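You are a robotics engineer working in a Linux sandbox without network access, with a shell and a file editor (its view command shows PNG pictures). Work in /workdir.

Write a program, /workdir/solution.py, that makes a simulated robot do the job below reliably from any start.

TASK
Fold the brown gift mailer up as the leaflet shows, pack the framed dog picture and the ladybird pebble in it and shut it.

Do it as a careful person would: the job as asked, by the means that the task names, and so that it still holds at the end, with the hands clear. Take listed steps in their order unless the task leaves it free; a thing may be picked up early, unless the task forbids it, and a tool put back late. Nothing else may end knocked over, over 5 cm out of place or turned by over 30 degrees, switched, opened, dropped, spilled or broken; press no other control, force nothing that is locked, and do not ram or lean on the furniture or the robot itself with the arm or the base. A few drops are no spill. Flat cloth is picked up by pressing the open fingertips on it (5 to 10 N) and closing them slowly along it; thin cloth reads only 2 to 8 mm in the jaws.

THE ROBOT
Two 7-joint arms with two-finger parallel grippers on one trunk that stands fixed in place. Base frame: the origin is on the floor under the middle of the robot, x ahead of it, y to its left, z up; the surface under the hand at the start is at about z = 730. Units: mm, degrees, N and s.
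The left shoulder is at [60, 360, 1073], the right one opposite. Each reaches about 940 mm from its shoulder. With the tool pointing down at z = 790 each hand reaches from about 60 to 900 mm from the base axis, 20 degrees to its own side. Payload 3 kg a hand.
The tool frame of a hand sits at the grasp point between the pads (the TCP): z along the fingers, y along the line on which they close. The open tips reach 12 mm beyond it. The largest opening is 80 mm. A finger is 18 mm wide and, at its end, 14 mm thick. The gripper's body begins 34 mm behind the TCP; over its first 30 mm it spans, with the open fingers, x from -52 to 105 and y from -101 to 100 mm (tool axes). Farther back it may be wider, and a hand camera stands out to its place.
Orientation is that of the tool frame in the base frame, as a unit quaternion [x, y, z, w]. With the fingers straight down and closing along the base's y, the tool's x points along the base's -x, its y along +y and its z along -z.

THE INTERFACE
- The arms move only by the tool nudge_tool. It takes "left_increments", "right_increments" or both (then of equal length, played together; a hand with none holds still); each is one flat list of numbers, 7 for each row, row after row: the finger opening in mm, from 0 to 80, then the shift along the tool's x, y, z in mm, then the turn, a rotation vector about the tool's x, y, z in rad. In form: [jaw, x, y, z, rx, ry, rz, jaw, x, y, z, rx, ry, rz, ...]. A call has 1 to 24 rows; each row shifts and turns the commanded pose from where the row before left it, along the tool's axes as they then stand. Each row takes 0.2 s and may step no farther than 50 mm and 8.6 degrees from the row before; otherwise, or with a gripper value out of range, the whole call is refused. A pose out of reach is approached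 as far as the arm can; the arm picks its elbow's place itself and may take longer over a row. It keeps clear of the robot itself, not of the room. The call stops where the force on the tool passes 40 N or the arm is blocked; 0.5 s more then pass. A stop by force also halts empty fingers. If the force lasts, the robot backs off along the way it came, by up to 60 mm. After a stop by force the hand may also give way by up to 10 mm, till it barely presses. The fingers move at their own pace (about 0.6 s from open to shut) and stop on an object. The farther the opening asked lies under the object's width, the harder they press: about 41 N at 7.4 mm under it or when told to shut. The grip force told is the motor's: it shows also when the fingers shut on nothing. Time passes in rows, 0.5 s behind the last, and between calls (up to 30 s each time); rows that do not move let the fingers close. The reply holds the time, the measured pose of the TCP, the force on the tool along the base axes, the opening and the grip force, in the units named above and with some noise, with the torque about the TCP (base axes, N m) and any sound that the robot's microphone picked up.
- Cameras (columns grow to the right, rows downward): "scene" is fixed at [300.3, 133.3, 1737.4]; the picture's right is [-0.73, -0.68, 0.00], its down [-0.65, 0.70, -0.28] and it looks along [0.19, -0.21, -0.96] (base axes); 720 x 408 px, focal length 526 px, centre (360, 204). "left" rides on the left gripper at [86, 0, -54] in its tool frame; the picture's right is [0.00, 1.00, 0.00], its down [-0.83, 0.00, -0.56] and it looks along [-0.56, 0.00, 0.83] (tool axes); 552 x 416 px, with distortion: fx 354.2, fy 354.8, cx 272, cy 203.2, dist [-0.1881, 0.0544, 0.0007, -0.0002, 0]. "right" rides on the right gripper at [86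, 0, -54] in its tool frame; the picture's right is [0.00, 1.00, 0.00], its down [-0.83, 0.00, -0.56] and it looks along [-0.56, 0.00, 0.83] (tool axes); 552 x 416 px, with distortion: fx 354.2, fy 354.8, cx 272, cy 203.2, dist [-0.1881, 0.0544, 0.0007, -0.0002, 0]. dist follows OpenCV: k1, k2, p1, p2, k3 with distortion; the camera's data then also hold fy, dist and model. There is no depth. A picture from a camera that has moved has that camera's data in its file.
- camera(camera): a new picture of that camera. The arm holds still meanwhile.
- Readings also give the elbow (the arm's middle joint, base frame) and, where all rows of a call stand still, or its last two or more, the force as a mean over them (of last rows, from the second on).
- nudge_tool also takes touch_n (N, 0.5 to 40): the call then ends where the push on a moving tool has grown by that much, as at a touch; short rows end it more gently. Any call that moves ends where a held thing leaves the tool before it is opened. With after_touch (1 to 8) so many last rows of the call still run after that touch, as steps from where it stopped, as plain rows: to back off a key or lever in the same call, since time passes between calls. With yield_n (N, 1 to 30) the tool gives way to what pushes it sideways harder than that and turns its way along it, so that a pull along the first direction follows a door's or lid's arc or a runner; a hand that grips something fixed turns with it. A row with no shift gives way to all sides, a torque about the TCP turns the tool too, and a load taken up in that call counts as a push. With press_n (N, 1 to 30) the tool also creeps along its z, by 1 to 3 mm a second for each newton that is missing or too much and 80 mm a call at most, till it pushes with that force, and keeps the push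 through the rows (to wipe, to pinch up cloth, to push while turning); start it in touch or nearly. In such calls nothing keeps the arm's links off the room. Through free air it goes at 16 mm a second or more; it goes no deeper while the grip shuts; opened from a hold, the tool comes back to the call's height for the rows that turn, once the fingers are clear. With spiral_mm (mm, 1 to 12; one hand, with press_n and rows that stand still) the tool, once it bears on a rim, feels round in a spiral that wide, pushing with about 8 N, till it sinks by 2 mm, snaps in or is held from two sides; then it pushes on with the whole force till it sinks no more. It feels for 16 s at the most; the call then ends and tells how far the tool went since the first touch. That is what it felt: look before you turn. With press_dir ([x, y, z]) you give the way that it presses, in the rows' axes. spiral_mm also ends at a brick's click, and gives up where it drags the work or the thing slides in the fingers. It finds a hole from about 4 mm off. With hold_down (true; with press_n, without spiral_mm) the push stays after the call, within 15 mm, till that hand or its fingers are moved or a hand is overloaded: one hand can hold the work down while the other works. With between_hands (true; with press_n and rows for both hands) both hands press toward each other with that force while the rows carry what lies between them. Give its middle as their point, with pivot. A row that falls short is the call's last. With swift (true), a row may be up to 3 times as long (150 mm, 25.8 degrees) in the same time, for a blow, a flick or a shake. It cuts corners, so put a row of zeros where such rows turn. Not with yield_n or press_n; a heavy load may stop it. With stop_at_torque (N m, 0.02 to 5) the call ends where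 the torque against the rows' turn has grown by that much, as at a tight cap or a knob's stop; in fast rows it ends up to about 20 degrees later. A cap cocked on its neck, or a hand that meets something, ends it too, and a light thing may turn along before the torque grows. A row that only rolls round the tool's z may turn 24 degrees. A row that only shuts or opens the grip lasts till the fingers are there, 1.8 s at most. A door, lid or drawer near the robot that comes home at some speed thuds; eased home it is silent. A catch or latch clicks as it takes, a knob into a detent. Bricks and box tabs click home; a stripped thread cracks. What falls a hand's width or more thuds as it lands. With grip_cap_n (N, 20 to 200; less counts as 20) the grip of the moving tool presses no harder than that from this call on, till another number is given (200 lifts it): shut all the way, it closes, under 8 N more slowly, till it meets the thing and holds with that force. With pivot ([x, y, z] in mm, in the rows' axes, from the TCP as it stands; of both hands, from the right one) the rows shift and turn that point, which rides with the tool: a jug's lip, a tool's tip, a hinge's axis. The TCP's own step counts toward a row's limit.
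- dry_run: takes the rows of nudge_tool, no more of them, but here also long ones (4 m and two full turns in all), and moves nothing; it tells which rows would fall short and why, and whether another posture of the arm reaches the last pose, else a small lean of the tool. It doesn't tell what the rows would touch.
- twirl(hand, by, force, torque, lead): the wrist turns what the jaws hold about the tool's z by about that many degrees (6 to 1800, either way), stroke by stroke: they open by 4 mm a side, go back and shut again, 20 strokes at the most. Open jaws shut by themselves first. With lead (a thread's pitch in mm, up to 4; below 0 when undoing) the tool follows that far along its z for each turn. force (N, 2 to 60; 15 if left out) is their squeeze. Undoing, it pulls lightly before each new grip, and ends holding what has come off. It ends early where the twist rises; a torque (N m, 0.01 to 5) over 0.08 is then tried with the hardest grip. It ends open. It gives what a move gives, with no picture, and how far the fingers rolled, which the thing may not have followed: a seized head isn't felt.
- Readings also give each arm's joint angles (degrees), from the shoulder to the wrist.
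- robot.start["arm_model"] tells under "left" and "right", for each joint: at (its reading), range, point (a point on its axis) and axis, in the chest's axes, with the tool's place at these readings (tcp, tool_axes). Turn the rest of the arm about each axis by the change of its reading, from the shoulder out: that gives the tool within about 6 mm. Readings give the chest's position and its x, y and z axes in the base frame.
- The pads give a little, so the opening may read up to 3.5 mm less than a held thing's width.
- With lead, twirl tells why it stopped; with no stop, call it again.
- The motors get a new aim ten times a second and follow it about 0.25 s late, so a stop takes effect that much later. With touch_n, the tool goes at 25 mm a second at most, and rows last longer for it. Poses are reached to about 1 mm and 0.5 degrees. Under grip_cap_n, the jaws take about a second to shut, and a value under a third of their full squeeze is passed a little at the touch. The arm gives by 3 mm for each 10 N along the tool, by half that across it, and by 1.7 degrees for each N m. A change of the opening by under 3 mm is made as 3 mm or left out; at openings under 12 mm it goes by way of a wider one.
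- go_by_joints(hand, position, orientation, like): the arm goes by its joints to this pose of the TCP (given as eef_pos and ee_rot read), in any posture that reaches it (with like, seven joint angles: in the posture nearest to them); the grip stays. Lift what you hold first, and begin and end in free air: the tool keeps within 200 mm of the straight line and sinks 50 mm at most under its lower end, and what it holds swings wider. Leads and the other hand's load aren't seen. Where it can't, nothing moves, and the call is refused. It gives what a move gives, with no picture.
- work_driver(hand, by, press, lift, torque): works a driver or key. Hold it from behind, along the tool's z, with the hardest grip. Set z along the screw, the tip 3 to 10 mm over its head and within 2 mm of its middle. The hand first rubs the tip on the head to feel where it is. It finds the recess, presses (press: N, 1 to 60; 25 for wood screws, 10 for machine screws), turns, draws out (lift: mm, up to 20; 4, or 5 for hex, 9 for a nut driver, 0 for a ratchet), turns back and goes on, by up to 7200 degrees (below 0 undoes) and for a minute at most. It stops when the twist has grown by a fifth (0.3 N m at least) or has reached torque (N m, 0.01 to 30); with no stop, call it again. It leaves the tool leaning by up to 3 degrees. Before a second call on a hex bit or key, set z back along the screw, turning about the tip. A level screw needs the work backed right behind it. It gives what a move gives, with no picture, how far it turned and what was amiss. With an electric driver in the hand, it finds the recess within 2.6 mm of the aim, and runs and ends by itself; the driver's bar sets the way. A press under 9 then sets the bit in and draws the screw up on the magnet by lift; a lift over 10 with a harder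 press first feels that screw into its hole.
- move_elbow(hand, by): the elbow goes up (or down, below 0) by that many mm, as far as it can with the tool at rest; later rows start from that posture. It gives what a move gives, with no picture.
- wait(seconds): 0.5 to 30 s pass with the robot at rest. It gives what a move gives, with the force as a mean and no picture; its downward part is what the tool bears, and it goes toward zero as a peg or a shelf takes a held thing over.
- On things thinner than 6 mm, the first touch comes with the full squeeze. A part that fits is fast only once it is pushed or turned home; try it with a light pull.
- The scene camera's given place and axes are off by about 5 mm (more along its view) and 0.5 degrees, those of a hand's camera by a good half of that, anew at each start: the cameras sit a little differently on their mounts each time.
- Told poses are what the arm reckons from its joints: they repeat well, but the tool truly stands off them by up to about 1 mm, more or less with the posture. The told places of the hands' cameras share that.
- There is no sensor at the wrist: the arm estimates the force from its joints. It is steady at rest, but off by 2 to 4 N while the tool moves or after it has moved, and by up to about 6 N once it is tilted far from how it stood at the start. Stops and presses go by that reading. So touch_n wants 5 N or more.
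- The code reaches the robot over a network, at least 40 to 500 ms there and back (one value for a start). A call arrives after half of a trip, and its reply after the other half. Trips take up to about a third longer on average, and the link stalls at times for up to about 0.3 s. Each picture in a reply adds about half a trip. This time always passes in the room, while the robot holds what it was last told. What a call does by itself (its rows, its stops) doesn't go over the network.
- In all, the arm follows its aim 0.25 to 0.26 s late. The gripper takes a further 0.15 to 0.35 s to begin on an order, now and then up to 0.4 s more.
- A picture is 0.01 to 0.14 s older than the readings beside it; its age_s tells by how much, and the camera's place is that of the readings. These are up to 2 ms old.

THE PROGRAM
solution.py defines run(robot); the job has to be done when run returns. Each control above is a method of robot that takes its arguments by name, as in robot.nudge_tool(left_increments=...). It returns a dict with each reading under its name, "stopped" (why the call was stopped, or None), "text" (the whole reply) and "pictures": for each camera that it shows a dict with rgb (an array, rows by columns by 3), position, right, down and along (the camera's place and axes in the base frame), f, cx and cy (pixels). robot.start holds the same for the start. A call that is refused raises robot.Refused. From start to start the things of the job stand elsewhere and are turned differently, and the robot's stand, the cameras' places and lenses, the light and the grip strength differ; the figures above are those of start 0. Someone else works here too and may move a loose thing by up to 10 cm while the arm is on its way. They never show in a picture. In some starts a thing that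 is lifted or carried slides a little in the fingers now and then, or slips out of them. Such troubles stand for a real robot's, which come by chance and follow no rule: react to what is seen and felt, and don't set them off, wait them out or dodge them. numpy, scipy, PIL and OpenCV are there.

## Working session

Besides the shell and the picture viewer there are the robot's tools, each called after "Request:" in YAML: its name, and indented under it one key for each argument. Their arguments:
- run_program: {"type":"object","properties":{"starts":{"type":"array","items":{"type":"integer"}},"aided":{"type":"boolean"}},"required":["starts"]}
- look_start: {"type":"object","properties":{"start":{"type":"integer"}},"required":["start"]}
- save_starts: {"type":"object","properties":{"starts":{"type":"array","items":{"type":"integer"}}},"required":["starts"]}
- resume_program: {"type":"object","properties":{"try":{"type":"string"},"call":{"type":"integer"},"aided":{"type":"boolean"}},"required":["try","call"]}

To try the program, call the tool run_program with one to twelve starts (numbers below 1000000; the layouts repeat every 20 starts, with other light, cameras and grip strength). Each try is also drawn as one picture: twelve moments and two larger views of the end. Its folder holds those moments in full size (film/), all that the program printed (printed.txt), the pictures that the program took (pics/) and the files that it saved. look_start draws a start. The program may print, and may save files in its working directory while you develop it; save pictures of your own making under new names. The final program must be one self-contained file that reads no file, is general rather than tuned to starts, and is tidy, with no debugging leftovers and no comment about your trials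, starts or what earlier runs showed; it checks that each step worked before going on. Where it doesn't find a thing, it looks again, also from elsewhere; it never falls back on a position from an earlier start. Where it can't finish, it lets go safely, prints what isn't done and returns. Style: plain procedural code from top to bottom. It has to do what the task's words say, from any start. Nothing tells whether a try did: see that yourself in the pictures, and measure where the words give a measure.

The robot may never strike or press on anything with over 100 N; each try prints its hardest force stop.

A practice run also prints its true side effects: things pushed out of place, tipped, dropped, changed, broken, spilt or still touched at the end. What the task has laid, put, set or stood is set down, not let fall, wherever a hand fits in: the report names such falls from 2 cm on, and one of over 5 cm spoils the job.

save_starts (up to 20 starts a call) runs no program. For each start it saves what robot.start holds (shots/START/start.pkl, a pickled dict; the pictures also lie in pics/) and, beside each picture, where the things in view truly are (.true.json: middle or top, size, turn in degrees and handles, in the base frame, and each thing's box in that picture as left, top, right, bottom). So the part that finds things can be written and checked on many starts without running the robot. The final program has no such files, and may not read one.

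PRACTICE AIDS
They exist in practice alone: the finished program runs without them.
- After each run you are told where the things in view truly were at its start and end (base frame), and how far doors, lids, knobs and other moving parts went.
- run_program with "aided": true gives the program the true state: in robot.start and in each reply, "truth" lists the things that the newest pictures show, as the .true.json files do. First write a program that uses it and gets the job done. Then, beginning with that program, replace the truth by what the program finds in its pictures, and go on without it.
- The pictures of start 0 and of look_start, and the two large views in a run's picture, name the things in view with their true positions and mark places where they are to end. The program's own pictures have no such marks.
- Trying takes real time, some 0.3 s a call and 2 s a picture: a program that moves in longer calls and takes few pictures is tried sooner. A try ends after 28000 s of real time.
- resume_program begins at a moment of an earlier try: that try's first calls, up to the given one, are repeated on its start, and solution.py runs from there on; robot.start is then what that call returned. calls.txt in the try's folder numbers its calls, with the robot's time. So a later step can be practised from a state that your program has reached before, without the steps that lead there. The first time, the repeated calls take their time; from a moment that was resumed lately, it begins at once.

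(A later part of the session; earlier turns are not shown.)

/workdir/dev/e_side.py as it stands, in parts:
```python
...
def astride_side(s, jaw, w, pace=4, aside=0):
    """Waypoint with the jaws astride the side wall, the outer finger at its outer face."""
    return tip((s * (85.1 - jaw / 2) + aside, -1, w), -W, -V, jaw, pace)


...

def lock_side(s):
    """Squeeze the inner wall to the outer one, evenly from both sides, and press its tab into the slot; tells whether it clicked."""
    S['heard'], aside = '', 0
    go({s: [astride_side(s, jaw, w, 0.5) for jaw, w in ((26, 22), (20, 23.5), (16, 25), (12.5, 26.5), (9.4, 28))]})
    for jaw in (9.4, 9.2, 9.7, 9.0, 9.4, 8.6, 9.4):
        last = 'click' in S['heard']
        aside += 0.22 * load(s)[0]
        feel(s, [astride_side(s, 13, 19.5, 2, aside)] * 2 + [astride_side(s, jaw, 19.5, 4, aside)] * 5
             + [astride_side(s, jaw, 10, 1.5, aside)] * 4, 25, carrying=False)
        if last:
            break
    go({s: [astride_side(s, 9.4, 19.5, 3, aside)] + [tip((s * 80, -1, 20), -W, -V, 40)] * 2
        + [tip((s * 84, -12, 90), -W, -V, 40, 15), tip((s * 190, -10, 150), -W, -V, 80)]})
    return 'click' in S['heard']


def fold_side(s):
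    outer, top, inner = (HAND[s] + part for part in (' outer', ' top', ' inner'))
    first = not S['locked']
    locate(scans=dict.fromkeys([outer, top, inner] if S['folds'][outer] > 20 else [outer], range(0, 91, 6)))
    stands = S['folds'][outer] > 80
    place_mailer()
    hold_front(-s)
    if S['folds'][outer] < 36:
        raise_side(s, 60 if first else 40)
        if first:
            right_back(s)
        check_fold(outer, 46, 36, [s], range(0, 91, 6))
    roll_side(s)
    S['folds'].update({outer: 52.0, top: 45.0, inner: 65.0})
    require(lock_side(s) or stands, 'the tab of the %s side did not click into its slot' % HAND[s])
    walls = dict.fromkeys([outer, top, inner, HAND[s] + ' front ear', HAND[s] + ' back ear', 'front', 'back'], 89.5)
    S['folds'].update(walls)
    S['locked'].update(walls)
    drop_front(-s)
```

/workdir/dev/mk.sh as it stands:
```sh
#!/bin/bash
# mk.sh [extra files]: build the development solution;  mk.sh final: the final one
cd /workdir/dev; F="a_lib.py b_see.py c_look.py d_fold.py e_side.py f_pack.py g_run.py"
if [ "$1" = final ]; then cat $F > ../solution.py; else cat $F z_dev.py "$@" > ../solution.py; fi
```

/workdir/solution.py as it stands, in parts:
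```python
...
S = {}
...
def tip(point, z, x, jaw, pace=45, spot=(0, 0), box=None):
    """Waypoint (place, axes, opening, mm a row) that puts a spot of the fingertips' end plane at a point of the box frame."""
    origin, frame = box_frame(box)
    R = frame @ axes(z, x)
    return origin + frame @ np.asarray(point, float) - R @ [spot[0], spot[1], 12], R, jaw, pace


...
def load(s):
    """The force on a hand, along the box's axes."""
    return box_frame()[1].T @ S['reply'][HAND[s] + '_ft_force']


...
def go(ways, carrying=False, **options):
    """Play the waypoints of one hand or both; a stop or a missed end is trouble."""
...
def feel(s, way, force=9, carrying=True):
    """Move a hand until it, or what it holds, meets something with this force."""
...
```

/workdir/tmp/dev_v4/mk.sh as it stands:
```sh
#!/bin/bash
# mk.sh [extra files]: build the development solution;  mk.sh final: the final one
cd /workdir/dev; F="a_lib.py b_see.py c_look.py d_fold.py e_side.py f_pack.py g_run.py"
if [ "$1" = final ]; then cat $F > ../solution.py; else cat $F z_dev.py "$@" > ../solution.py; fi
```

```bash
cd /workdir; sed -E 's/ q\[[^]]*\]//g; s/lid=.*//; s/; the commanded[^|]*//' runs/085*/trace.txt | cut -c1-330
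```

```text
#1 cam right  T[443.  -4. 732.] y-92.0 t0 back=88.1 front=88.5 Lbackear=89.5 Lfrontear=89.5 Linner=96.9 Louter=89.8 Ltop=83.6 
#2 t481 nudge feel:201  |l tip[-78. -0.2 15.7] F[-1 -5 16] o13.5 g2  || T[443.  -4. 732.] y-92.0 t0 back=88.0 front=88.3 Lbackear=89.5 Lfrontear=89.5 Linner=88.6 Louter=89.8 Ltop=90.7 
#3 t483 nudge   |l tip[-78.7 -1.1 19.1] F[1 0 0] o13.2 g0  || T[443.  -4. 732.] y-92.0 t0 back=88.0 front=88.4 Lbackear=89.4 Lfrontear=89.4 Linner=88.6 Louter=89.5 Ltop=90.7 
#4 t487 nudge feel:201  |l tip[-79.8 -0.4 15.6] F[ 0 -3 15] o10.5 g0  || T[443.  -4. 731.] y-92.0 t0 back=88.0 front=88.4 Lbackear=90.1 Lfrontear=90.1 Linner=88.6 Louter=90.4 Ltop=90.8 
#5 t489 nudge   |l tip[-78.8 -0.9 19. ] F[ 0 1 -1] o13.5 g0  || T[443.  -4. 732.] y-92.0 t0 back=88.0 front=88.4 Lbackear=89.4 Lfrontear=89.4 Linner=88.5 Louter=89.5 Ltop=90.9 
#6 t493 nudge feel:201  |l tip[-80.4 -0.1 15.3] F[-3 -5 20] o9.5 g2  || T[443.  -4. 732.] y-92.0 t0 back=88.0 front=88.3 Lbackear=89.5 Lfrontear=89.5 Linner=88.5 Louter=89.7 Ltop=91.9 
#7 t495 nudge   |l tip[-79.2 -1. 18.6] F[0 0 0] o13.5 g0  || T[443.  -4. 732.] y-92.0 t0 back=88.0 front=88.4 Lbackear=89.4 Lfrontear=89.4 Linner=87.4 Louter=89.5 Ltop=91.9 
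```

```bash
cd /workdir; ls runs/06[0-7]*/trace.txt runs/07*/trace.txt | tr '\n' ' '; grep -h -E "lock_side|close_side" runs/06[3-6]*/trace.txt | grep feel | sed -E 's/ q\[[^]]*\]//g; s/dog\[.*//; s/STOP stopped in (row [0-9]+) \([a-z]+ hand\): (the [a-z]+ [a-z]+)[^|]*(heard[^|]*)?\|/STOP \1 \2 \3/; s/T\[[^t]*t[0-9]+//; s/ (back|front|[LR](back|front)ear|[LR]outer|lid|tuck|[LR]wing)=[-0-9]+//g; s/nudge [^|]*//' | cut -c1-170 | head -50
```

```text
runs/060_start114/trace.txt runs/061_start115/trace.txt runs/062_start115/trace.txt runs/063_start105/trace.txt runs/063_start106/trace.txt runs/063_start109/trace.txt runs/063_start112/trace.txt runs/064_start106/trace.txt runs/065_start102/trace.txt runs/065_start104/trace.txt runs/065_start108/trace.txt runs/065_start111/trace.txt runs/065_start113/trace.txt runs/065_start116/trace.txt runs/065_start117/trace.txt runs/065_start118/trace.txt runs/065_start119/trace.txt runs/065_start120/trace.txt runs/066_start118/trace.txt runs/070_start206/trace.txt runs/071_start206/trace.txt runs/072_start206/trace.txt runs/073_start206/trace.txt runs/074_start206/trace.txt runs/075_start206/trace.txt runs/076_start210/trace.txt runs/077_start203/trace.txt runs/077_start205/trace.txt runs/077_start207/trace.txt runs/077_start210/trace.txt runs/077_start214/trace.txt runs/077_start215/trace.txt runs/079_start222/trace.txt 
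```

```bash
cd /workdir; for d in runs/065_start*; do grep -E "heard|close_side|lock_side" $d/trace.txt | grep -v " cam " | python3 -c "
import sys,re
out=[]
for l in sys.stdin:
    m=re.search(r'\|([lr]) tip\[\s*\S+\s+\S+\s+([-0-9.]+)\s*\].*? o([0-9.]+)',l)
    if not m or 'side' not in l: continue
    t=re.search(m.group(1).upper()+r'top=(\d+)',l)
    out.append('%s%s/%s/%s%s'%(m.group(1),m.group(2),m.group(3),t.group(1) if t else '?','*CLICK*' if 'click' in l else ''))
print('$d'[-3:],' '.join(out))
"; done
```

```text
102 l143./79.4/? l42.7/79.4/? l74.7/79.4/65 l21.9/32.5/99 l21.5/25.3/98 r39.2/2.9/? r38.7/2.9/? r38.7/2.9/? l15.6/10.0/90*CLICK* l150.3/79.6/89 r142.9/80.0/? r42.3/80.0/? r75.9/80.0/65 r21.3/32.5/99 r25./13.0/72 r26./12.2/70 r26./9.5/75 r27.1/9.6/76 r15.8/10.1/90*CLICK* r149.9/79.7/?
104 l143.1/80.0/? l42.8/80.0/? l75.5/79.8/65 l20.8/32.4/99 l23.3/16.5/76 r38.5/2.9/? r38.3/2.9/? l17.7/10.9/70 l15.7/9.8/91*CLICK* l149.6/79.5/? r142.5/80.0/? r42.6/80.0/? r76./80.0/64 r21.2/31.0/99 r24./16.5/70 r27.5/9.4/72 r15.6/9.6/90*CLICK* r16.8/9.4/91 r149.7/79.5/?
108 l142.6/79.9/? l42.9/79.9/? l75./79.9/64 l20.6/32.0/97 l25./13.3/72 l26.6/10.1/80*CLICK* l15.5/10.4/90 l149.7/79.7/? r143.2/79.9/? r41.7/79.9/? r75.3/79.9/64 r21.3/32.2/98 r24.2/13.3/71 r25.6/9.7/80 r26.4/9.4/81*CLICK* r15.7/11.2/90 r149.8/79.9/?
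111 l142.8/79.6/? l42.9/79.6/? l76.1/79.6/62 l22./31.6/92 l21.5/26.5/92 r39.2/2.7/? l16.5/9.4/80*CLICK* r38.8/2.7/? l150.9/79.6/? r142.8/79.6/? r42.6/79.6/? r75.7/79.6/63 r21.2/31.6/99 r25.1/14.0/74 r26.7/9.8/77 r26.5/10.1/79 r15./10.1/91*CLICK* r149.5/79.6/90
113 l143.1/79.8/? l42./79.8/? l76.4/79.8/64 l22.1/32.2/98 l25.9/13.6/73 l26.6/9.4/74 r39.1/2.8/? l16.1/9.8/90*CLICK* l149.5/79.4/? r142.8/79.4/? r41.9/79.4/? r76.3/79.4/63 r22.3/31.5/99 r25.7/12.2/70 r28.2/11.2/69 r15.7/9.4/91*CLICK* r150.3/79.4/?
116 l142.9/79.7/? l42.2/79.7/? l75.2/79.7/65 l20.7/31.1/99 l24.7/12.2/70 r38.6/2.9/? r38.7/2.9/? l15.7/9.8/91*CLICK* l150./79.7/? r142.9/79.7/? r42.9/79.7/? r74.8/79.5/65 r19.6/32.1/99 r22.3/16.2/79 r27./9.7/82*CLICK* r16.1/9.9/91 r17.2/9.5/92 r149.8/79.5/?
117 l143.2/79.9/? l41.7/79.9/? l75.8/79.9/63 l22.1/31.3/88 l26./13.5/71 l26.6/9.2/71 r38.8/3.0/? l17./9.7/81*CLICK* r38.3/2.7/? l150.4/79.9/? r142.6/79.9/? r42.6/79.9/? r76.2/79.7/64 r22./31.3/99 r25.3/15.1/75 r26.1/10.8/70 r17.7/11.3/71 r17.7/11.1/70 r15.4/11.9/90*CLICK* r148.9/79.7/?
118 l143./79.9/? l42.5/79.9/? l74.9/79.9/64 l20.3/32.4/98 l24.2/13.9/73 l26./10.3/70 l17.5/10.6/70 l15.4/10.8/90*CLICK* l148.9/79.9/? r142.9/79.9/? r42.7/79.9/? r75.5/79.9/66 r22.2/32.6/100 r21.2/26.4/99 r25./11.0/70 r25.2/10.8/70 r17.7/12.2/70 r17.6/12.0/69 r17.6/11.8/70 r17.5/11.5/70 r17.5/11.5/70 r147.9/79.7/56 r142.9/79.7/? r42.5/79.7/? r75./79.7/56 r48.5/60.5/25 r142.7/79.9/? r43.1/79.9/? r74.5/79.9/42 r21.4/35.5/? r23.1/34.8/? r24.7/34.8/? r20.9/35.3/? r20.7/35.3/? r20.4/35.3/? r20.2/35.3/? r20.1/35.3/? r147.9/79.7/? r143.5/79.7/? r42./79.7/? r75./79.7/? r51.5/52.3/113
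119 l142.5/79.6/? l43.4/79.6/? l75./79.4/64 l20.7/30.8/94 l24.6/13.2/71 l26.1/9.7/73 r39.5/2.9/? l15.6/10.3/89*CLICK* l150.1/79.9/? r142.5/80.1/? r43.3/80.1/? r74.7/79.9/65 r20.3/32.1/99 r24.2/13.2/72 r25./9.7/77 r27.4/9.7/80 r15.6/9.9/91*CLICK* r150.7/79.6/?
120 l142.8/79.6/? l42.8/79.6/? l76.4/79.6/63 l21.9/32.2/98 l26.2/12.6/71 r40./2.9/? l15.7/9.8/90*CLICK* l149.8/79.6/? r142.8/79.6/? r43./79.6/? r75.5/79.7/63 r21.3/30.8/99 r24.5/16.1/76 r26.3/9.4/72 r27./9.4/72 r15.4/9.6/90*CLICK* r15.5/9.5/90 r150.4/79.6/90
```

```bash
cd /workdir/dev; python3 - <<'E'
s=open('e_side.py').read()
a=s[s.index('def lock_side(s):'):s.index('def fold_side(s):')]
b='''def press_side(s, jaw, aside):
    """Close the jaws this far on the side wall and press it down with the palm."""
    feel(s, [astride_side(s, 13, 19.5, 2, aside)] * 2 + [astride_side(s, jaw, 19.5, 4, aside)] * 5
         + [astride_side(s, jaw, 10, 1.5, aside)] * 4, 25, carrying=False)


def lock_side(s):
    """Squeeze the inner wall to the outer one, evenly from both sides, and press its tab into the slot; tells whether it clicked."""
    S['heard'], aside = '', 0
    go({s: [astride_side(s, jaw, w, 0.5) for jaw, w in ((26, 22), (20, 23.5), (16, 25), (12.5, 26.5), (9.4, 28))]})
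    for jaw in (9.4, 9.2, 9.7, 9.0, 9.4, 8.6, 9.4):
        aside += 0.22 * load(s)[0]
        press_side(s, jaw, aside)
        if 'click' in S['heard']:
            break
    press_side(s, 13, aside)
    go({s: [astride_side(s, 13, 19.5, 3, aside)] + [tip((s * 80, -1, 20), -W, -V, 40)] * 2
        + [tip((s * 84, -12, 90), -W, -V, 40, 15), tip((s * 190, -10, 150), -W, -V, 80)]})
    return 'click' in S['heard']


'''
open('e_side.py','w').write(s.replace(a,b))
E
./mk.sh final; python3 -m py_compile ../solution.py; diff ../solution.py old/v10/solution_081.py
```

```text
681d680
<     require(holds(s, name), 'the %s has left the fingers' % name)
1081,1086d1079
< def press_side(s, jaw, aside):
<     """Close the jaws this far on the side wall and press it down with the palm."""
<     feel(s, [astride_side(s, 13, 19.5, 2, aside)] * 2 + [astride_side(s, jaw, 19.5, 4, aside)] * 5
<          + [astride_side(s, jaw, 10, 1.5, aside)] * 4, 25, carrying=False)
< 
< 
1091a1085
>         last = 'click' in S['heard']
1093,1094c1087,1089
<         press_side(s, jaw, aside)
<         if 'click' in S['heard']:
---
>         feel(s, [astride_side(s, 13, 19.5, 2, aside)] * 2 + [astride_side(s, jaw, 19.5, 4, aside)] * 5
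>              + [astride_side(s, jaw, 10, 1.5, aside)] * 4, 25, carrying=False)
>         if last:
1096,1097c1091
<     press_side(s, 13, aside)
<     go({s: [astride_side(s, 13, 19.5, 3, aside)] + [tip((s * 80, -1, 20), -W, -V, 40)] * 2
---
>     go({s: [astride_side(s, 9.4, 19.5, 3, aside)] + [tip((s * 80, -1, 20), -W, -V, 40)] * 2
1166c1160
<     require(holds(s, name) and tip_place(s)[2] < 32, 'the %s does not go down into the box with the fingers' % name)
---
>     require(tip_place(s)[2] < 32, 'the %s does not go down into the box' % name)
1206d1199
<         pause(1)
1338,1339c1331
<     """Set down what is lifted, open the fingers and back away; empty fingers stay narrow, so that they hook nothing."""
<     pause(1)
---
>     """Set down what is lifted, open the fingers and back away."""
1352c1344
<             jaw = np.clip(opening(s) + 10, 30, 80) if opening(s) > 1.2 else 8
---
>             jaw = min(80, max(opening(s) + 10, 30))
```

Request:
run_program:
  starts: [260,262,263,264,266,267,269,270,271,275,276,277]

```text
start 260: the program ran to its end; ended at 783 s after 397 calls; force stops 0; side effects: none; picture: runs/086_start260/film.png
truly, at the start (base frame, mm): brown gift mailer middle [470.0, -55.0, 731.0], turned -109.0 degrees; framed dog picture middle [528.0, -292.0, 738.0], turned -144.0 degrees; brown gift mailer inside top [474.0, -56.0, 733.0], turned -109.0 degrees; ladybird pebble middle [545.0, 339.0, 740.0], turned -91.0 degrees; brown gift mailer left inner wall middle [528.0, 113.0, 731.0], turned to -0.0 degrees (shut 90.0, open 0.0); brown gift mailer left wall top middle [517.0, 83.0, 731.0], turned to -0.0 degrees (shut 90.0, open 0.0); brown gift mailer left outer wall middle [507.0, 52.0, 731.0], turned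 to -0.0 degrees (shut 90.0, open 0.0); brown gift mailer left front ear middle [428.0, 68.0, 731.0], turned to -0.0 degrees (shut 90.0, open 0.0); brown gift mailer left back ear middle [578.0, 16.0, 731.0], turned to 0.0 degrees (shut 90.0, open 0.0); brown gift mailer left lid wing middle [652.0, -18.0, 731.0], turned to 0.0 degrees (shut 90.0, open 0.0); brown gift mailer right back ear middle [512.0, -177.0, 731.0], turned to 0.0 degrees (shut 90.0, open 0.0); brown gift mailer right lid wing middle [592.0, -195.0, 731.0], turned to 0.0 degrees (shut 90.0, open 0.0); yellow painted t-shirt middle [746.0, 410.0, 762.0], its own corners (two of the hem, then the upper outer ends) [[667.0, 405.0, 731.0], [739.0, 414.0, 731.0], [795.0, 311.0, 731.0], [691.0, 486.0, 731.0]], the middle of its top edge [830.0, 387.0, 735.0], 20% lying open; brown gift mailer right inner wall middle [412.0, -223.0, 731.0], turned to -0.0 degrees (shut 90.0, open 0.0); brown gift mailer right wall top middle [423.0, -193.0, 731.0], turned to -0.0 degrees (shut 90.0, open 0.0); brown gift mailer right outer wall middle [433.0, -162.0, 731.0], turned to -0.0 degrees (shut 90.0, open 0.0)
truly, at the end (base frame, mm): brown gift mailer right wall top middle [444.0, -84.0, 791.0], turned to 89.3 degrees (shut 90.0, open 0.0); brown gift mailer left wall top middle [445.0, 76.0, 791.0], turned to 89.6 degrees (shut 90.0, open 0.0); brown gift mailer right lid wing middle [445.0, -74.0, 768.0], turned to 94.3 degrees (shut 90.0, open 0.0); brown gift mailer right outer wall middle [444.0, -87.0, 761.0], turned to 89.5 degrees (shut 90.0, open 0.0); brown gift mailer left outer wall middle [445.0, 80.0, 761.0], turned to 89.5 degrees (shut 90.0, open 0.0); brown gift mailer left lid wing middle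 [446.0, 66.0, 768.0], turned to 96.5 degrees (shut 90.0, open 0.0); brown gift mailer right inner wall middle [444.0, -80.0, 762.0], turned to 90.0 degrees (shut 90.0, open 0.0); brown gift mailer left inner wall middle [445.0, 72.0, 762.0], turned to 89.7 degrees (shut 90.0, open 0.0); brown gift mailer lid middle [445.0, -4.0, 789.0], turned to 90.5 degrees (shut 90.0, open 0.0); brown gift mailer tuck flap middle [396.0, -4.0, 762.0], turned to 89.1 degrees (shut 90.0, open 0.0); brown gift mailer back wall middle [495.0, -4.0, 761.0], turned to 90.8 degrees (shut 90.0, open 0.0); brown gift mailer front wall middle [393.0, -4.0, 761.0], turned to 89.5 degrees (shut 90.0, open 0.0); teal painting smock middle [749.0, -317.0, 754.0], its own corners (two of the hem, then the upper outer ends) [[762.0, -221.0, 735.0], [837.0, -403.0, 733.0], [774.0, -360.0, 738.0], [694.0, -322.0, 733.0]], the middle of its top edge [815.0, -293.0, 731.0], 20% lying open
truly, parts that move: brown gift mailer left inner wall turns from 90 (shut) to 0 (open) degrees: -0 at the start, -0 to 108.9 on the way, 89.7 at the end; brown gift mailer left wall top turns from 90 (shut) to 0 (open) degrees: -0 at the start, -0 to 98.8 on the way, 89.6 at the end; brown gift mailer left outer wall turns from 90 (shut) to 0 (open) degrees: -0 at the start, -0 to 90.4 on the way, 89.5 at the end; brown gift mailer left front ear turns from 90 (shut) to 0 (open) degrees: -0 at the start, -0 to 164.4 on the way, 89.4 at the end; brown gift mailer left back ear turns from 90 (shut) to 0 (open) degrees: 0 at the start, -17.1 to 160.9 on the way, 89.4 at the end; brown gift mailer left lid wing turns from 90 (shut) to 0 (open) degrees: 0 at the start, -0.1 to 167.1 on the way, 96.5 at the end; brown gift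 mailer right back ear turns from 90 (shut) to 0 (open) degrees: 0 at the start, -17.1 to 159.7 on the way, 89.4 at the end; brown gift mailer right lid wing turns from 90 (shut) to 0 (open) degrees: 0 at the start, -9.8 to 163.8 on the way, 94.3 at the end
The mailer is folded, packed and shut.

start 262: the program ran to its end; ended at 914 s after 427 calls; force stops 0; side effects: none; picture: runs/086_start262/film.png
truly, at the start (base frame, mm): brown gift mailer middle [400.0, 139.0, 731.0], turned -90.0 degrees; framed dog picture middle [509.0, -187.0, 738.0], turned 154.0 degrees; brown gift mailer inside top [404.0, 139.0, 733.0], turned -90.0 degrees; ladybird pebble middle [505.0, 360.0, 740.0], turned -99.0 degrees; brown gift mailer right inner wall middle [399.0, -39.0, 731.0], turned to -0.0 degrees (shut 90.0, open 0.0); brown gift mailer right back ear middle [479.0, 36.0, 731.0], turned to 0.0 degrees (shut 90.0, open 0.0); brown gift mailer right wall top middle [399.0, -7.0, 731.0], turned to -0.0 degrees (shut 90.0, open 0.0); brown gift mailer right outer wall middle [399.0, 26.0, 731.0], turned to -0.0 degrees (shut 90.0, open 0.0); brown gift mailer right lid wing middle [560.0, 44.0, 731.0], turned to 0.0 degrees (shut 90.0, open 0.0); brown gift mailer right front ear middle [320.0, 37.0, 731.0], turned to -0.0 degrees (shut 90.0, open 0.0); brown gift mailer back wall middle [481.0, 138.0, 731.0], turned to -0.0 degrees (shut 90.0, open 0.0); brown gift mailer lid middle [561.0, 137.0, 731.0], turned to -0.0 degrees (shut 90.0, open 0.0); brown gift mailer left inner wall middle [402.0, 316.0, 731.0], turned to -0.0 degrees (shut 90.0, open 0.0); brown gift mailer left wall top middle [401.0, 284.0, 731.0], turned to -0.0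 degrees (shut 90.0, open 0.0); brown gift mailer left back ear middle [481.0, 240.0, 731.0], turned to 0.0 degrees (shut 90.0, open 0.0); brown gift mailer left outer wall middle [401.0, 252.0, 731.0], turned to -0.0 degrees (shut 90.0, open 0.0)
truly, at the end (base frame, mm): brown gift mailer right wall top middle [437.0, -81.0, 791.0], turned to 90.1 degrees (shut 90.0, open 0.0); brown gift mailer left wall top middle [434.0, 80.0, 791.0], turned to 88.4 degrees (shut 90.0, open 0.0); brown gift mailer right lid wing middle [438.0, -71.0, 768.0], turned to 93.9 degrees (shut 90.0, open 0.0); brown gift mailer right outer wall middle [437.0, -84.0, 761.0], turned to 89.5 degrees (shut 90.0, open 0.0); brown gift mailer left outer wall middle [434.0, 83.0, 761.0], turned to 89.5 degrees (shut 90.0, open 0.0); brown gift mailer left lid wing middle [435.0, 69.0, 768.0], turned to 96.6 degrees (shut 90.0, open 0.0); brown gift mailer right inner wall middle [437.0, -77.0, 762.0], turned to 89.2 degrees (shut 90.0, open 0.0); brown gift mailer left inner wall middle [434.0, 76.0, 762.0], turned to 90.9 degrees (shut 90.0, open 0.0); brown gift mailer lid middle [436.0, 0.0, 790.0], turned to 90.0 degrees (shut 90.0, open 0.0); brown gift mailer tuck flap middle [387.0, -1.0, 763.0], turned to 89.6 degrees (shut 90.0, open 0.0); brown gift mailer back wall middle [487.0, 1.0, 761.0], turned to 91.0 degrees (shut 90.0, open 0.0); brown gift mailer front wall middle [384.0, -1.0, 761.0], turned to 89.3 degrees (shut 90.0, open 0.0); teal painting smock middle [699.0, -267.0, 754.0], its own corners (two of the hem, then the upper outer ends) [[712.0, -171.0, 735.0], [787.0, -353.0, 733.0], [724.0, -310.0, 738.0], [644.0, -272.0, 733.0]], the middle of its top edge [765.0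, -243.0, 731.0], 20% lying open; mailer leaflet middle [786.0, 110.0, 863.0], turned -87.0 degrees
truly, parts that move: brown gift mailer right inner wall turns from 90 (shut) to 0 (open) degrees: -0 at the start, -0 to 106.5 on the way, 89.2 at the end; brown gift mailer right back ear turns from 90 (shut) to 0 (open) degrees: 0 at the start, -15.9 to 160.5 on the way, 89.5 at the end; brown gift mailer right wall top turns from 90 (shut) to 0 (open) degrees: -0 at the start, -0.4 to 99.4 on the way, 90.1 at the end; brown gift mailer right outer wall turns from 90 (shut) to 0 (open) degrees: -0 at the start, -2.1 to 90.4 on the way, 89.5 at the end; brown gift mailer right lid wing turns from 90 (shut) to 0 (open) degrees: 0 at the start, -8.2 to 163.7 on the way, 93.9 at the end; brown gift mailer right front ear turns from 90 (shut) to 0 (open) degrees: -0 at the start, -0 to 165.2 on the way, 89.4 at the end; brown gift mailer back wall turns from 90 (shut) to 0 (open) degrees: -0 at the start, -0.3 to 143.5 on the way, 91 at the end; brown gift mailer lid turns from 90 (shut) to 0 (open) degrees: -0 at the start, -0 to 90 on the way, 90 at the end
Could not pack the pebble: the pebble is not gripped squarely
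The mailer is folded, packed and shut.

start 263: the program ran to its end; ended at 795 s after 397 calls; force stops 0; side effects: none; picture: runs/086_start263/film.png
truly, at the start (base frame, mm): brown gift mailer middle [472.0, 77.0, 731.0], turned -75.0 degrees; framed dog picture middle [546.0, -309.0, 738.0], turned -174.0 degrees; brown gift mailer inside top [476.0, 78.0, 733.0], turned -75.0 degrees; ladybird pebble middle [553.0, 293.0, 740.0], turned -107.0 degrees; brown gift mailer left lid wing middle [603.0, 209.0, 731.0], turned to 0.0 degrees (shut 90.0, open 0.0); brown gift mailer left back ear middle [522.0, 197.0, 731.0], turned to 0.0 degrees (shut 90.0, open 0.0); yellow painted t-shirt middle [746.0, 410.0, 762.0], its own corners (two of the hem, then the upper outer ends) [[667.0, 405.0, 731.0], [739.0, 414.0, 731.0], [795.0, 311.0, 731.0], [691.0, 486.0, 731.0]], the middle of its top edge [830.0, 387.0, 735.0], 20% lying open; brown gift mailer left inner wall middle [426.0, 249.0, 731.0], turned to -0.0 degrees (shut 90.0, open 0.0); brown gift mailer left wall top middle [434.0, 218.0, 731.0], turned to -0.0 degrees (shut 90.0, open 0.0); brown gift mailer left outer wall middle [442.0, 186.0, 731.0], turned to -0.0 degrees (shut 90.0, open 0.0); brown gift mailer lid middle [627.0, 119.0, 731.0], turned to -0.0 degrees (shut 90.0, open 0.0); brown gift mailer tuck flap middle [700.0, 138.0, 731.0], turned to -0.0 degrees (shut 90.0, open 0.0); brown gift mailer back wall middle [550.0, 98.0, 731.0], turned to -0.0 degrees (shut 90.0, open 0.0); brown gift mailer left front ear middle [368.0, 156.0, 731.0], turned to -0.0 degrees (shut 90.0, open 0.0); teal painting smock middle [749.0, -317.0, 754.0], its own corners (two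 of the hem, then the upper outer ends) [[762.0, -221.0, 735.0], [837.0, -403.0, 733.0], [774.0, -360.0, 738.0], [694.0, -322.0, 733.0]], the middle of its top edge [815.0, -293.0, 731.0], 20% lying open; brown gift mailer right inner wall middle [518.0, -95.0, 731.0], turned to -0.0 degrees (shut 90.0, open 0.0)
truly, at the end (base frame, mm): brown gift mailer right wall top middle [444.0, -82.0, 791.0], turned to 89.2 degrees (shut 90.0, open 0.0); brown gift mailer left wall top middle [442.0, 79.0, 790.0], turned to 91.4 degrees (shut 90.0, open 0.0); brown gift mailer right lid wing middle [445.0, -72.0, 768.0], turned to 94.5 degrees (shut 90.0, open 0.0); brown gift mailer left lid wing middle [443.0, 69.0, 768.0], turned to 95.5 degrees (shut 90.0, open 0.0); brown gift mailer left outer wall middle [442.0, 82.0, 761.0], turned to 89.5 degrees (shut 90.0, open 0.0); brown gift mailer right outer wall middle [444.0, -85.0, 761.0], turned to 89.5 degrees (shut 90.0, open 0.0); brown gift mailer right inner wall middle [444.0, -78.0, 762.0], turned to 90.1 degrees (shut 90.0, open 0.0); brown gift mailer left inner wall middle [442.0, 75.0, 762.0], turned to 87.9 degrees (shut 90.0, open 0.0); brown gift mailer lid middle [444.0, -1.0, 789.0], turned to 90.5 degrees (shut 90.0, open 0.0); brown gift mailer tuck flap middle [394.0, -2.0, 762.0], turned to 89.0 degrees (shut 90.0, open 0.0); brown gift mailer back wall middle [494.0, -1.0, 761.0], turned to 90.7 degrees (shut 90.0, open 0.0); brown gift mailer front wall middle [391.0, -2.0, 761.0], turned to 89.6 degrees (shut 90.0, open 0.0); teal painting smock middle [749.0, -317.0, 754.0], its own corners (two of the hem, then the upper outer ends) [[762.0, -221.0, 735.0], [837.0, -403.0, 733.0], [774.0, -360.0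, 738.0], [694.0, -322.0, 733.0]], the middle of its top edge [815.0, -293.0, 731.0], 20% lying open
truly, parts that move: brown gift mailer left lid wing turns from 90 (shut) to 0 (open) degrees: 0 at the start, -0.3 to 165.7 on the way, 95.5 at the end; brown gift mailer left back ear turns from 90 (shut) to 0 (open) degrees: 0 at the start, -16.4 to 159.6 on the way, 89.4 at the end; brown gift mailer left inner wall turns from 90 (shut) to 0 (open) degrees: -0 at the start, -0 to 98.8 on the way, 87.9 at the end; brown gift mailer left wall top turns from 90 (shut) to 0 (open) degrees: -0 at the start, -0 to 98.2 on the way, 91.4 at the end; brown gift mailer left outer wall turns from 90 (shut) to 0 (open) degrees: -0 at the start, -0 to 90.5 on the way, 89.5 at the end; brown gift mailer lid turns from 90 (shut) to 0 (open) degrees: -0 at the start, -0 to 90.6 on the way, 90.5 at the end; brown gift mailer tuck flap turns from 90 (shut) to 0 (open) degrees: -0 at the start, -3.9 to 107.4 on the way, 89 at the end; brown gift mailer back wall turns from 90 (shut) to 0 (open) degrees: -0 at the start, -0.3 to 143.7 on the way, 90.7 at the end
The mailer is folded, packed and shut.

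start 264: the program ran to its end; ended at 957 s after 437 calls; force stops 1, the hardest at 40 N; side effects: none; picture: runs/086_start264/film.png
truly, at the start (base frame, mm): brown gift mailer middle [530.0, 83.0, 731.0], turned -101.0 degrees; framed dog picture middle [569.0, -217.0, 738.0], turned -160.0 degrees; brown gift mailer inside top [534.0, 82.0, 733.0], turned -101.0 degrees; ladybird pebble middle [595.0, 335.0, 740.0], turned -106.0 degrees; brown gift mailer left inner wall middle [566.0, 257.0, 731.0], turned to -0.0 degrees (shut 90.0, open 0.0); brown gift mailer left wall top middle [559.0, 226.0, 731.0], turned to -0.0 degrees (shut 90.0, open 0.0); brown gift mailer left outer wall middle [553.0, 194.0, 731.0], turned to -0.0 degrees (shut 90.0, open 0.0); brown gift mailer left front ear middle [473.0, 199.0, 731.0], turned to -0.0 degrees (shut 90.0, open 0.0); brown gift mailer left back ear middle [629.0, 167.0, 731.0], turned to 0.0 degrees (shut 90.0, open 0.0); brown gift mailer front wall middle [451.0, 99.0, 731.0], turned to 0.0 degrees (shut 90.0, open 0.0); brown gift mailer right inner wall middle [495.0, -92.0, 731.0], turned to -0.0 degrees (shut 90.0, open 0.0); brown gift mailer right wall top middle [501.0, -60.0, 731.0], turned to -0.0 degrees (shut 90.0, open 0.0); brown gift mailer back wall middle [610.0, 67.0, 731.0], turned to -0.0 degrees (shut 90.0, open 0.0); brown gift mailer right back ear middle [588.0, -33.0, 731.0], turned to 0.0 degrees (shut 90.0, open 0.0); brown gift mailer left lid wing middle [706.0, 142.0, 731.0], turned to 0.0 degrees (shut 90.0, open 0.0); brown gift mailer right lid wing middle [669.0, -41.0, 731.0], turned to 0.0 degrees (shut 90.0, open 0.0)
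truly, at the end (base frame, mm): brown gift mailer right wall top middle [436.0, -80.0, 791.0], turned to 89.3 degrees (shut 90.0, open 0.0); brown gift mailer left wall top middle [444.0, 80.0, 791.0], turned to 90.4 degrees (shut 90.0, open 0.0); brown gift mailer right lid wing middle [437.0, -70.0, 768.0], turned to 94.9 degrees (shut 90.0, open 0.0); brown gift mailer right outer wall middle [436.0, -84.0, 761.0], turned to 89.5 degrees (shut 90.0, open 0.0); brown gift mailer left outer wall middle [444.0, 83.0, 761.0], turned to 89.5 degrees (shut 90.0, open 0.0); brown gift mailer left lid wing middle [444.0, 70.0, 768.0], turned to 95.2 degrees (shut 90.0, open 0.0); brown gift mailer right inner wall middle [436.0, -76.0, 762.0], turned to 90.0 degrees (shut 90.0, open 0.0); brown gift mailer left inner wall middle [443.0, 76.0, 762.0], turned to 88.9 degrees (shut 90.0, open 0.0); brown gift mailer lid middle [440.0, 0.0, 789.0], turned to 90.2 degrees (shut 90.0, open 0.0); brown gift mailer back wall middle [491.0, -3.0, 761.0], turned to 91.0 degrees (shut 90.0, open 0.0); brown gift mailer tuck flap middle [391.0, 2.0, 762.0], turned to 89.4 degrees (shut 90.0, open 0.0); brown gift mailer front wall middle [388.0, 2.0, 761.0], turned to 89.3 degrees (shut 90.0, open 0.0)
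truly, parts that move: brown gift mailer left inner wall turns from 90 (shut) to 0 (open) degrees: -0 at the start, -0 to 105.1 on the way, 88.9 at the end; brown gift mailer left wall top turns from 90 (shut) to 0 (open) degrees: -0 at the start, -0 to 98.6 on the way, 90.4 at the end; brown gift mailer left outer wall turns from 90 (shut) to 0 (open) degrees: -0 at the start, -0 to 90.4 on the way, 89.5 at the end; brown gift mailer left front ear turns from 90 (shut) to 0 (open) degrees: -0 at the start, -0 to 162.2 on the way, 89.4 at the end; brown gift mailer left back ear turns from 90 (shut) to 0 (open) degrees: 0 at the start, -15.7 to 161.1 on the way, 89.5 at the end; brown gift mailer front wall turns from 90 (shut) to 0 (open) degrees: 0 at the start, 0 to 126.8 on the way, 89.3 at the end; brown gift mailer right inner wall turns from 90 (shut) to 0 (open) degrees: -0 at the start, -0 to 108.8 on the way, 90 at the end; brown gift mailer right wall top turns from 90 (shut) to 0 (open) degrees: -0 at the start, -0.4 to 99.4 on the way, 89.3 at the end
Could not fold the front wall: stopped in row 8 (left hand): the force on the tool passed its limit at 40 N (the readings are from after the stop); the commanded pose is now the measured one
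Could not lock the right side: stopped in row 4 (left hand): the held thing left the tool; the commanded pose is now the measured one
The mailer is folded, packed and shut.

start 266: the program ran to its end; ended at 847 s after 407 calls; force stops 0; side effects: none; picture: runs/086_start266/film.png
truly, at the start (base frame, mm): brown gift mailer middle [524.0, -47.0, 731.0], turned -79.0 degrees; framed dog picture middle [671.0, -284.0, 738.0], turned -162.0 degrees; brown gift mailer inside top [528.0, -47.0, 733.0], turned -79.0 degrees; ladybird pebble middle [664.0, 275.0, 740.0], turned -77.0 degrees; brown gift mailer left inner wall middle [489.0, 127.0, 731.0], turned to -0.0 degrees (shut 90.0, open 0.0); brown gift mailer left wall top middle [495.0, 96.0, 731.0], turned to -0.0 degrees (shut 90.0, open 0.0); brown gift mailer right inner wall middle [559.0, -222.0, 731.0], turned to -0.0 degrees (shut 90.0, open 0.0); brown gift mailer right wall top middle [553.0, -190.0, 731.0], turned to -0.0 degrees (shut 90.0, open 0.0); brown gift mailer right outer wall middle [546.0, -158.0, 731.0], turned to -0.0 degrees (shut 90.0, open 0.0); brown gift mailer left back ear middle [582.0, 69.0, 731.0], turned to 0.0 degrees (shut 90.0, open 0.0); brown gift mailer left outer wall middle [502.0, 63.0, 731.0], turned to -0.0 degrees (shut 90.0, open 0.0); brown gift mailer right back ear middle [622.0, -132.0, 731.0], turned to 0.0 degrees (shut 90.0, open 0.0); brown gift mailer right front ear middle [466.0, -164.0, 731.0], turned to -0.0 degrees (shut 90.0, open 0.0); brown gift mailer left lid wing middle [663.0, 76.0, 731.0], turned to 0.0 degrees (shut 90.0, open 0.0); brown gift mailer right lid wing middle [700.0, -107.0, 731.0], turned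 to 0.0 degrees (shut 90.0, open 0.0); brown gift mailer left front ear middle [426.0, 37.0, 731.0], turned to -0.0 degrees (shut 90.0, open 0.0)
truly, at the end (base frame, mm): brown gift mailer right wall top middle [473.0, -81.0, 791.0], turned to 88.5 degrees (shut 90.0, open 0.0); brown gift mailer left wall top middle [467.0, 79.0, 791.0], turned to 89.9 degrees (shut 90.0, open 0.0); brown gift mailer right outer wall middle [473.0, -85.0, 761.0], turned to 89.5 degrees (shut 90.0, open 0.0); brown gift mailer right lid wing middle [474.0, -71.0, 768.0], turned to 95.6 degrees (shut 90.0, open 0.0); brown gift mailer left lid wing middle [468.0, 69.0, 768.0], turned to 94.2 degrees (shut 90.0, open 0.0); brown gift mailer left outer wall middle [467.0, 82.0, 761.0], turned to 89.5 degrees (shut 90.0, open 0.0); brown gift mailer right inner wall middle [473.0, -78.0, 762.0], turned to 90.8 degrees (shut 90.0, open 0.0); brown gift mailer left inner wall middle [467.0, 75.0, 762.0], turned to 89.4 degrees (shut 90.0, open 0.0); brown gift mailer lid middle [471.0, -1.0, 789.0], turned to 90.5 degrees (shut 90.0, open 0.0); brown gift mailer front wall middle [418.0, -3.0, 761.0], turned to 89.6 degrees (shut 90.0, open 0.0); brown gift mailer back wall middle [521.0, 1.0, 761.0], turned to 90.7 degrees (shut 90.0, open 0.0)
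truly, parts that move: brown gift mailer left inner wall turns from 90 (shut) to 0 (open) degrees: -0 at the start, -0 to 107.9 on the way, 89.4 at the end; brown gift mailer left wall top turns from 90 (shut) to 0 (open) degrees: -0 at the start, -0 to 98.8 on the way, 89.9 at the end; brown gift mailer right inner wall turns from 90 (shut) to 0 (open) degrees: -0 at the start, -0 to 107.7 on the way, 90.8 at the end; brown gift mailer right wall top turns from 90 (shut) to 0 (open) degrees: -0 at the start, -0.4 to 98 on the way, 88.5 at the end; brown gift mailer right outer wall turns from 90 (shut) to 0 (open) degrees: -0 at the start, -1.1 to 90.5 on the way, 89.5 at the end; brown gift mailer left back ear turns from 90 (shut) to 0 (open) degrees: 0 at the start, -21.1 to 161.7 on the way, 89.4 at the end; brown gift mailer left outer wall turns from 90 (shut) to 0 (open) degrees: -0 at the start, -0.7 to 90.4 on the way, 89.5 at the end; brown gift mailer right back ear turns from 90 (shut) to 0 (open) degrees: 0 at the start, -21.1 to 163.8 on the way, 89.4 at the end
The mailer is folded, packed and shut.

start 267: the program ran to its end; ended at 775 s after 396 calls; force stops 0; side effects: none; picture: runs/086_start267/film.png
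truly, at the start (base frame, mm): brown gift mailer middle [434.0, 53.0, 731.0], turned -102.0 degrees; framed dog picture middle [537.0, -298.0, 738.0], turned 140.0 degrees; brown gift mailer inside top [438.0, 53.0, 733.0], turned -102.0 degrees; ladybird pebble middle [581.0, 294.0, 740.0], turned -101.0 degrees; brown gift mailer left wall top middle [464.0, 196.0, 731.0], turned to -0.0 degrees (shut 90.0, open 0.0); brown gift mailer left outer wall middle [457.0, 164.0, 731.0], turned to -0.0 degrees (shut 90.0, open 0.0); brown gift mailer left inner wall middle [470.0, 228.0, 731.0], turned to -0.0 degrees (shut 90.0, open 0.0); brown gift mailer left back ear middle [533.0, 138.0, 731.0], turned to 0.0 degrees (shut 90.0, open 0.0); brown gift mailer left front ear middle [377.0, 170.0, 731.0], turned to -0.0 degrees (shut 90.0, open 0.0); teal painting smock middle [749.0, -367.0, 754.0], its own corners (two of the hem, then the upper outer ends) [[762.0, -271.0, 735.0], [837.0, -453.0, 733.0], [774.0, -410.0, 738.0], [694.0, -372.0, 733.0]], the middle of its top edge [815.0, -343.0, 731.0], 20% lying open; brown gift mailer left lid wing middle [610.0, 112.0, 731.0], turned to 0.0 degrees (shut 90.0, open 0.0); brown gift mailer back wall middle [514.0, 37.0, 731.0], turned to -0.0 degrees (shut 90.0, open 0.0); brown gift mailer front wall middle [355.0, 70.0, 731.0], turned to 0.0 degrees (shut 90.0, open 0.0); brown gift mailer right lid wing middle [573.0, -71.0, 731.0], turned to 0.0 degrees (shut 90.0, open 0.0); brown gift mailer lid middle [591.0, 21.0, 731.0], turned to -0.0 degrees (shut 90.0, open 0.0); mailer leaflet middle [835.0, -16.0, 863.0], turned -98.0 degrees
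truly, at the end (base frame, mm): brown gift mailer right wall top middle [434.0, -79.0, 791.0], turned to 89.5 degrees (shut 90.0, open 0.0); brown gift mailer left wall top middle [431.0, 81.0, 791.0], turned to 89.2 degrees (shut 90.0, open 0.0); brown gift mailer right lid wing middle [435.0, -70.0, 768.0], turned to 94.1 degrees (shut 90.0, open 0.0); brown gift mailer right outer wall middle [435.0, -83.0, 761.0], turned to 89.5 degrees (shut 90.0, open 0.0); brown gift mailer left lid wing middle [433.0, 71.0, 768.0], turned to 95.1 degrees (shut 90.0, open 0.0); brown gift mailer left outer wall middle [431.0, 84.0, 761.0], turned to 89.5 degrees (shut 90.0, open 0.0); brown gift mailer right inner wall middle [434.0, -76.0, 762.0], turned to 89.8 degrees (shut 90.0, open 0.0); brown gift mailer left inner wall middle [432.0, 77.0, 762.0], turned to 90.1 degrees (shut 90.0, open 0.0); brown gift mailer lid middle [434.0, 1.0, 789.0], turned to 90.6 degrees (shut 90.0, open 0.0); brown gift mailer back wall middle [484.0, 2.0, 761.0], turned to 90.8 degrees (shut 90.0, open 0.0); brown gift mailer front wall middle [381.0, 0.0, 761.0], turned to 89.6 degrees (shut 90.0, open 0.0); yellow painted t-shirt middle [746.0, 360.0, 762.0], its own corners (two of the hem, then the upper outer ends) [[667.0, 355.0, 731.0], [739.0, 364.0, 731.0], [795.0, 261.0, 731.0], [691.0, 436.0, 731.0]], the middle of its top edge [830.0, 337.0, 735.0], 20% lying open
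truly, parts that move: brown gift mailer left wall top turns from 90 (shut) to 0 (open) degrees: -0 at the start, -0 to 98.8 on the way, 89.2 at the end; brown gift mailer left outer wall turns from 90 (shut) to 0 (open) degrees: -0 at the start, -0.2 to 90.5 on the way, 89.5 at the end; brown gift mailer left inner wall turns from 90 (shut) to 0 (open) degrees: -0 at the start, -0 to 108.2 on the way, 90.1 at the end; brown gift mailer left back ear turns from 90 (shut) to 0 (open) degrees: 0 at the start, -16.1 to 160.8 on the way, 89.4 at the end; brown gift mailer left front ear turns from 90 (shut) to 0 (open) degrees: -0 at the start, -0 to 165.9 on the way, 89.4 at the end; brown gift mailer left lid wing turns from 90 (shut) to 0 (open) degrees: 0 at the start, -0.1 to 165.3 on the way, 95.1 at the end; brown gift mailer back wall turns from 90 (shut) to 0 (open) degrees: -0 at the start, -0.2 to 143.6 on the way, 90.8 at the end; brown gift mailer front wall turns from 90 (shut) to 0 (open) degrees: 0 at the start, 0 to 124.2 on the way, 89.6 at the end
The mailer is folded, packed and shut.

start 269: the program ran to its end; ended at 967 s after 422 calls; force stops 0; side effects: none; picture: runs/086_start269/film.png
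truly, at the start (base frame, mm): brown gift mailer middle [376.0, 27.0, 731.0], turned -112.0 degrees; framed dog picture middle [491.0, -339.0, 738.0], turned -28.0 degrees; brown gift mailer inside top [380.0, 25.0, 733.0], turned -112.0 degrees; ladybird pebble middle [512.0, 239.0, 740.0], turned -124.0 degrees; yellow painted t-shirt middle [696.0, 310.0, 762.0], its own corners (two of the hem, then the upper outer ends) [[617.0, 305.0, 731.0], [689.0, 314.0, 731.0], [745.0, 211.0, 731.0], [641.0, 386.0, 731.0]], the middle of its top edge [780.0, 287.0, 735.0], 20% lying open; brown gift mailer right lid wing middle [490.0, -120.0, 731.0], turned to 0.0 degrees (shut 90.0, open 0.0); teal painting smock middle [699.0, -417.0, 754.0], its own corners (two of the hem, then the upper outer ends) [[712.0, -321.0, 735.0], [788.0, -503.0, 733.0], [724.0, -460.0, 738.0], [644.0, -422.0, 733.0]], the middle of its top edge [765.0, -393.0, 731.0], 20% lying open; brown gift mailer right back ear middle [412.0, -98.0, 731.0], turned to 0.0 degrees (shut 90.0, open 0.0); brown gift mailer tuck flap middle [595.0, -62.0, 731.0], turned to -0.0 degrees (shut 90.0, open 0.0); brown gift mailer lid middle [525.0, -33.0, 731.0], turned to -0.0 degrees (shut 90.0, open 0.0); brown gift mailer left inner wall middle [443.0, 191.0, 731.0], turned to -0.0 degrees (shut 90.0, open 0.0); mailer leaflet middle [798.0, -84.0, 863.0], turned -95.0 degrees; brown gift mailer left lid wing middle [560.0, 53.0, 731.0], turned to 0.0 degrees (shut 90.0, open 0.0); brown gift mailer left back ear middle [488.0, 92.0, 731.0], turned to 0.0 degrees (shut 90.0, open 0.0); brown gift mailer left wall top middle [431.0, 162.0, 731.0], turned to -0.0 degrees (shut 90.0, open 0.0); brown gift mailer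 right inner wall middle [310.0, -138.0, 731.0], turned to -0.0 degrees (shut 90.0, open 0.0)
truly, at the end (base frame, mm): brown gift mailer middle [440.0, -4.0, 731.0], turned -90.0 degrees; brown gift mailer right wall top middle [439.0, -84.0, 791.0], turned to 89.9 degrees (shut 90.0, open 0.0); brown gift mailer left wall top middle [440.0, 77.0, 790.0], turned to 90.7 degrees (shut 90.0, open 0.0); brown gift mailer right lid wing middle [440.0, -74.0, 768.0], turned to 95.4 degrees (shut 90.0, open 0.0); brown gift mailer right outer wall middle [439.0, -87.0, 761.0], turned to 89.5 degrees (shut 90.0, open 0.0); brown gift mailer left outer wall middle [440.0, 80.0, 761.0], turned to 89.5 degrees (shut 90.0, open 0.0); brown gift mailer left lid wing middle [441.0, 66.0, 768.0], turned to 95.8 degrees (shut 90.0, open 0.0); brown gift mailer right inner wall middle [439.0, -80.0, 762.0], turned to 89.4 degrees (shut 90.0, open 0.0); brown gift mailer left inner wall middle [440.0, 73.0, 762.0], turned to 88.6 degrees (shut 90.0, open 0.0); brown gift mailer lid middle [440.0, -4.0, 790.0], turned to 90.1 degrees (shut 90.0, open 0.0); brown gift mailer tuck flap middle [391.0, -3.0, 763.0], turned to 89.5 degrees (shut 90.0, open 0.0); brown gift mailer back wall middle [491.0, -4.0, 761.0], turned to 91.0 degrees (shut 90.0, open 0.0); brown gift mailer front wall middle [388.0, -3.0, 761.0], turned to 89.4 degrees (shut 90.0, open 0.0); yellow painted t-shirt middle [696.0, 310.0, 762.0], its own corners (two of the hem, then the upper outer ends) [[617.0, 305.0, 731.0], [689.0, 314.0, 731.0], [745.0, 211.0, 731.0], [641.0, 386.0, 731.0]], the middle of its top edge [780.0, 287.0, 735.0], 20% lying open; teal painting smock middle [699.0, -417.0, 754.0],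 its own corners (two of the hem, then the upper outer ends) [[712.0, -321.0, 735.0], [788.0, -503.0, 733.0], [724.0, -460.0, 738.0], [644.0, -422.0, 733.0]], the middle of its top edge [765.0, -393.0, 731.0], 20% lying open
truly, parts that move: brown gift mailer right lid wing turns from 90 (shut) to 0 (open) degrees: 0 at the start, -6.9 to 165 on the way, 95.4 at the end; brown gift mailer right back ear turns from 90 (shut) to 0 (open) degrees: 0 at the start, -18 to 159.7 on the way, 89.5 at the end; brown gift mailer tuck flap turns from 90 (shut) to 0 (open) degrees: -0 at the start, -3.8 to 106.7 on the way, 89.5 at the end; brown gift mailer lid turns from 90 (shut) to 0 (open) degrees: -0 at the start, -0 to 90.1 on the way, 90.1 at the end; brown gift mailer left inner wall turns from 90 (shut) to 0 (open) degrees: -0 at the start, -0 to 108.5 on the way, 88.6 at the end; brown gift mailer left lid wing turns from 90 (shut) to 0 (open) degrees: 0 at the start, 0 to 165.6 on the way, 95.8 at the end; brown gift mailer left back ear turns from 90 (shut) to 0 (open) degrees: 0 at the start, -18 to 159.1 on the way, 89.5 at the end; brown gift mailer left wall top turns from 90 (shut) to 0 (open) degrees: -0 at the start, -0 to 98.9 on the way, 90.7 at the end
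Could not fold the front wall: the front panel stands at only 11 degrees
The mailer is folded, packed and shut.

start 270: the program ran to its end; ended at 805 s after 399 calls; force stops 0; side effects: none; picture: runs/086_start270/film.png
truly, at the start (base frame, mm): brown gift mailer middle [505.0, 12.0, 731.0], turned -129.0 degrees; framed dog picture middle [591.0, -318.0, 738.0], turned -105.0 degrees; brown gift mailer inside top [508.0, 10.0, 733.0], turned -129.0 degrees; ladybird pebble middle [586.0, 278.0, 740.0], turned -99.0 degrees; brown gift mailer right back ear middle [504.0, -117.0, 731.0], turned to 0.0 degrees (shut 90.0, open 0.0); brown gift mailer right lid wing middle [573.0, -161.0, 731.0], turned to 0.0 degrees (shut 90.0, open 0.0); brown gift mailer right wall top middle [415.0, -102.0, 731.0], turned to -0.0 degrees (shut 90.0, open 0.0); brown gift mailer right inner wall middle [395.0, -127.0, 731.0], turned to -0.0 degrees (shut 90.0, open 0.0); brown gift mailer right outer wall middle [435.0, -76.0, 731.0], turned to -0.0 degrees (shut 90.0, open 0.0); brown gift mailer back wall middle [569.0, -38.0, 731.0], turned to -0.0 degrees (shut 90.0, open 0.0); brown gift mailer lid middle [631.0, -88.0, 731.0], turned to -0.0 degrees (shut 90.0, open 0.0); brown gift mailer right front ear middle [379.0, -18.0, 731.0], turned to -0.0 degrees (shut 90.0, open 0.0); brown gift mailer left inner wall middle [616.0, 151.0, 731.0], turned to -0.0 degrees (shut 90.0, open 0.0); brown gift mailer left front ear middle [507.0, 142.0, 731.0], turned to -0.0 degrees (shut 90.0, open 0.0); brown gift mailer left wall top middle [596.0, 126.0, 731.0], turned to -0.0 degrees (shut 90.0, open 0.0); brown gift mailer tuck flap middle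 [690.0, -135.0, 731.0], turned to -0.0 degrees (shut 90.0, open 0.0)
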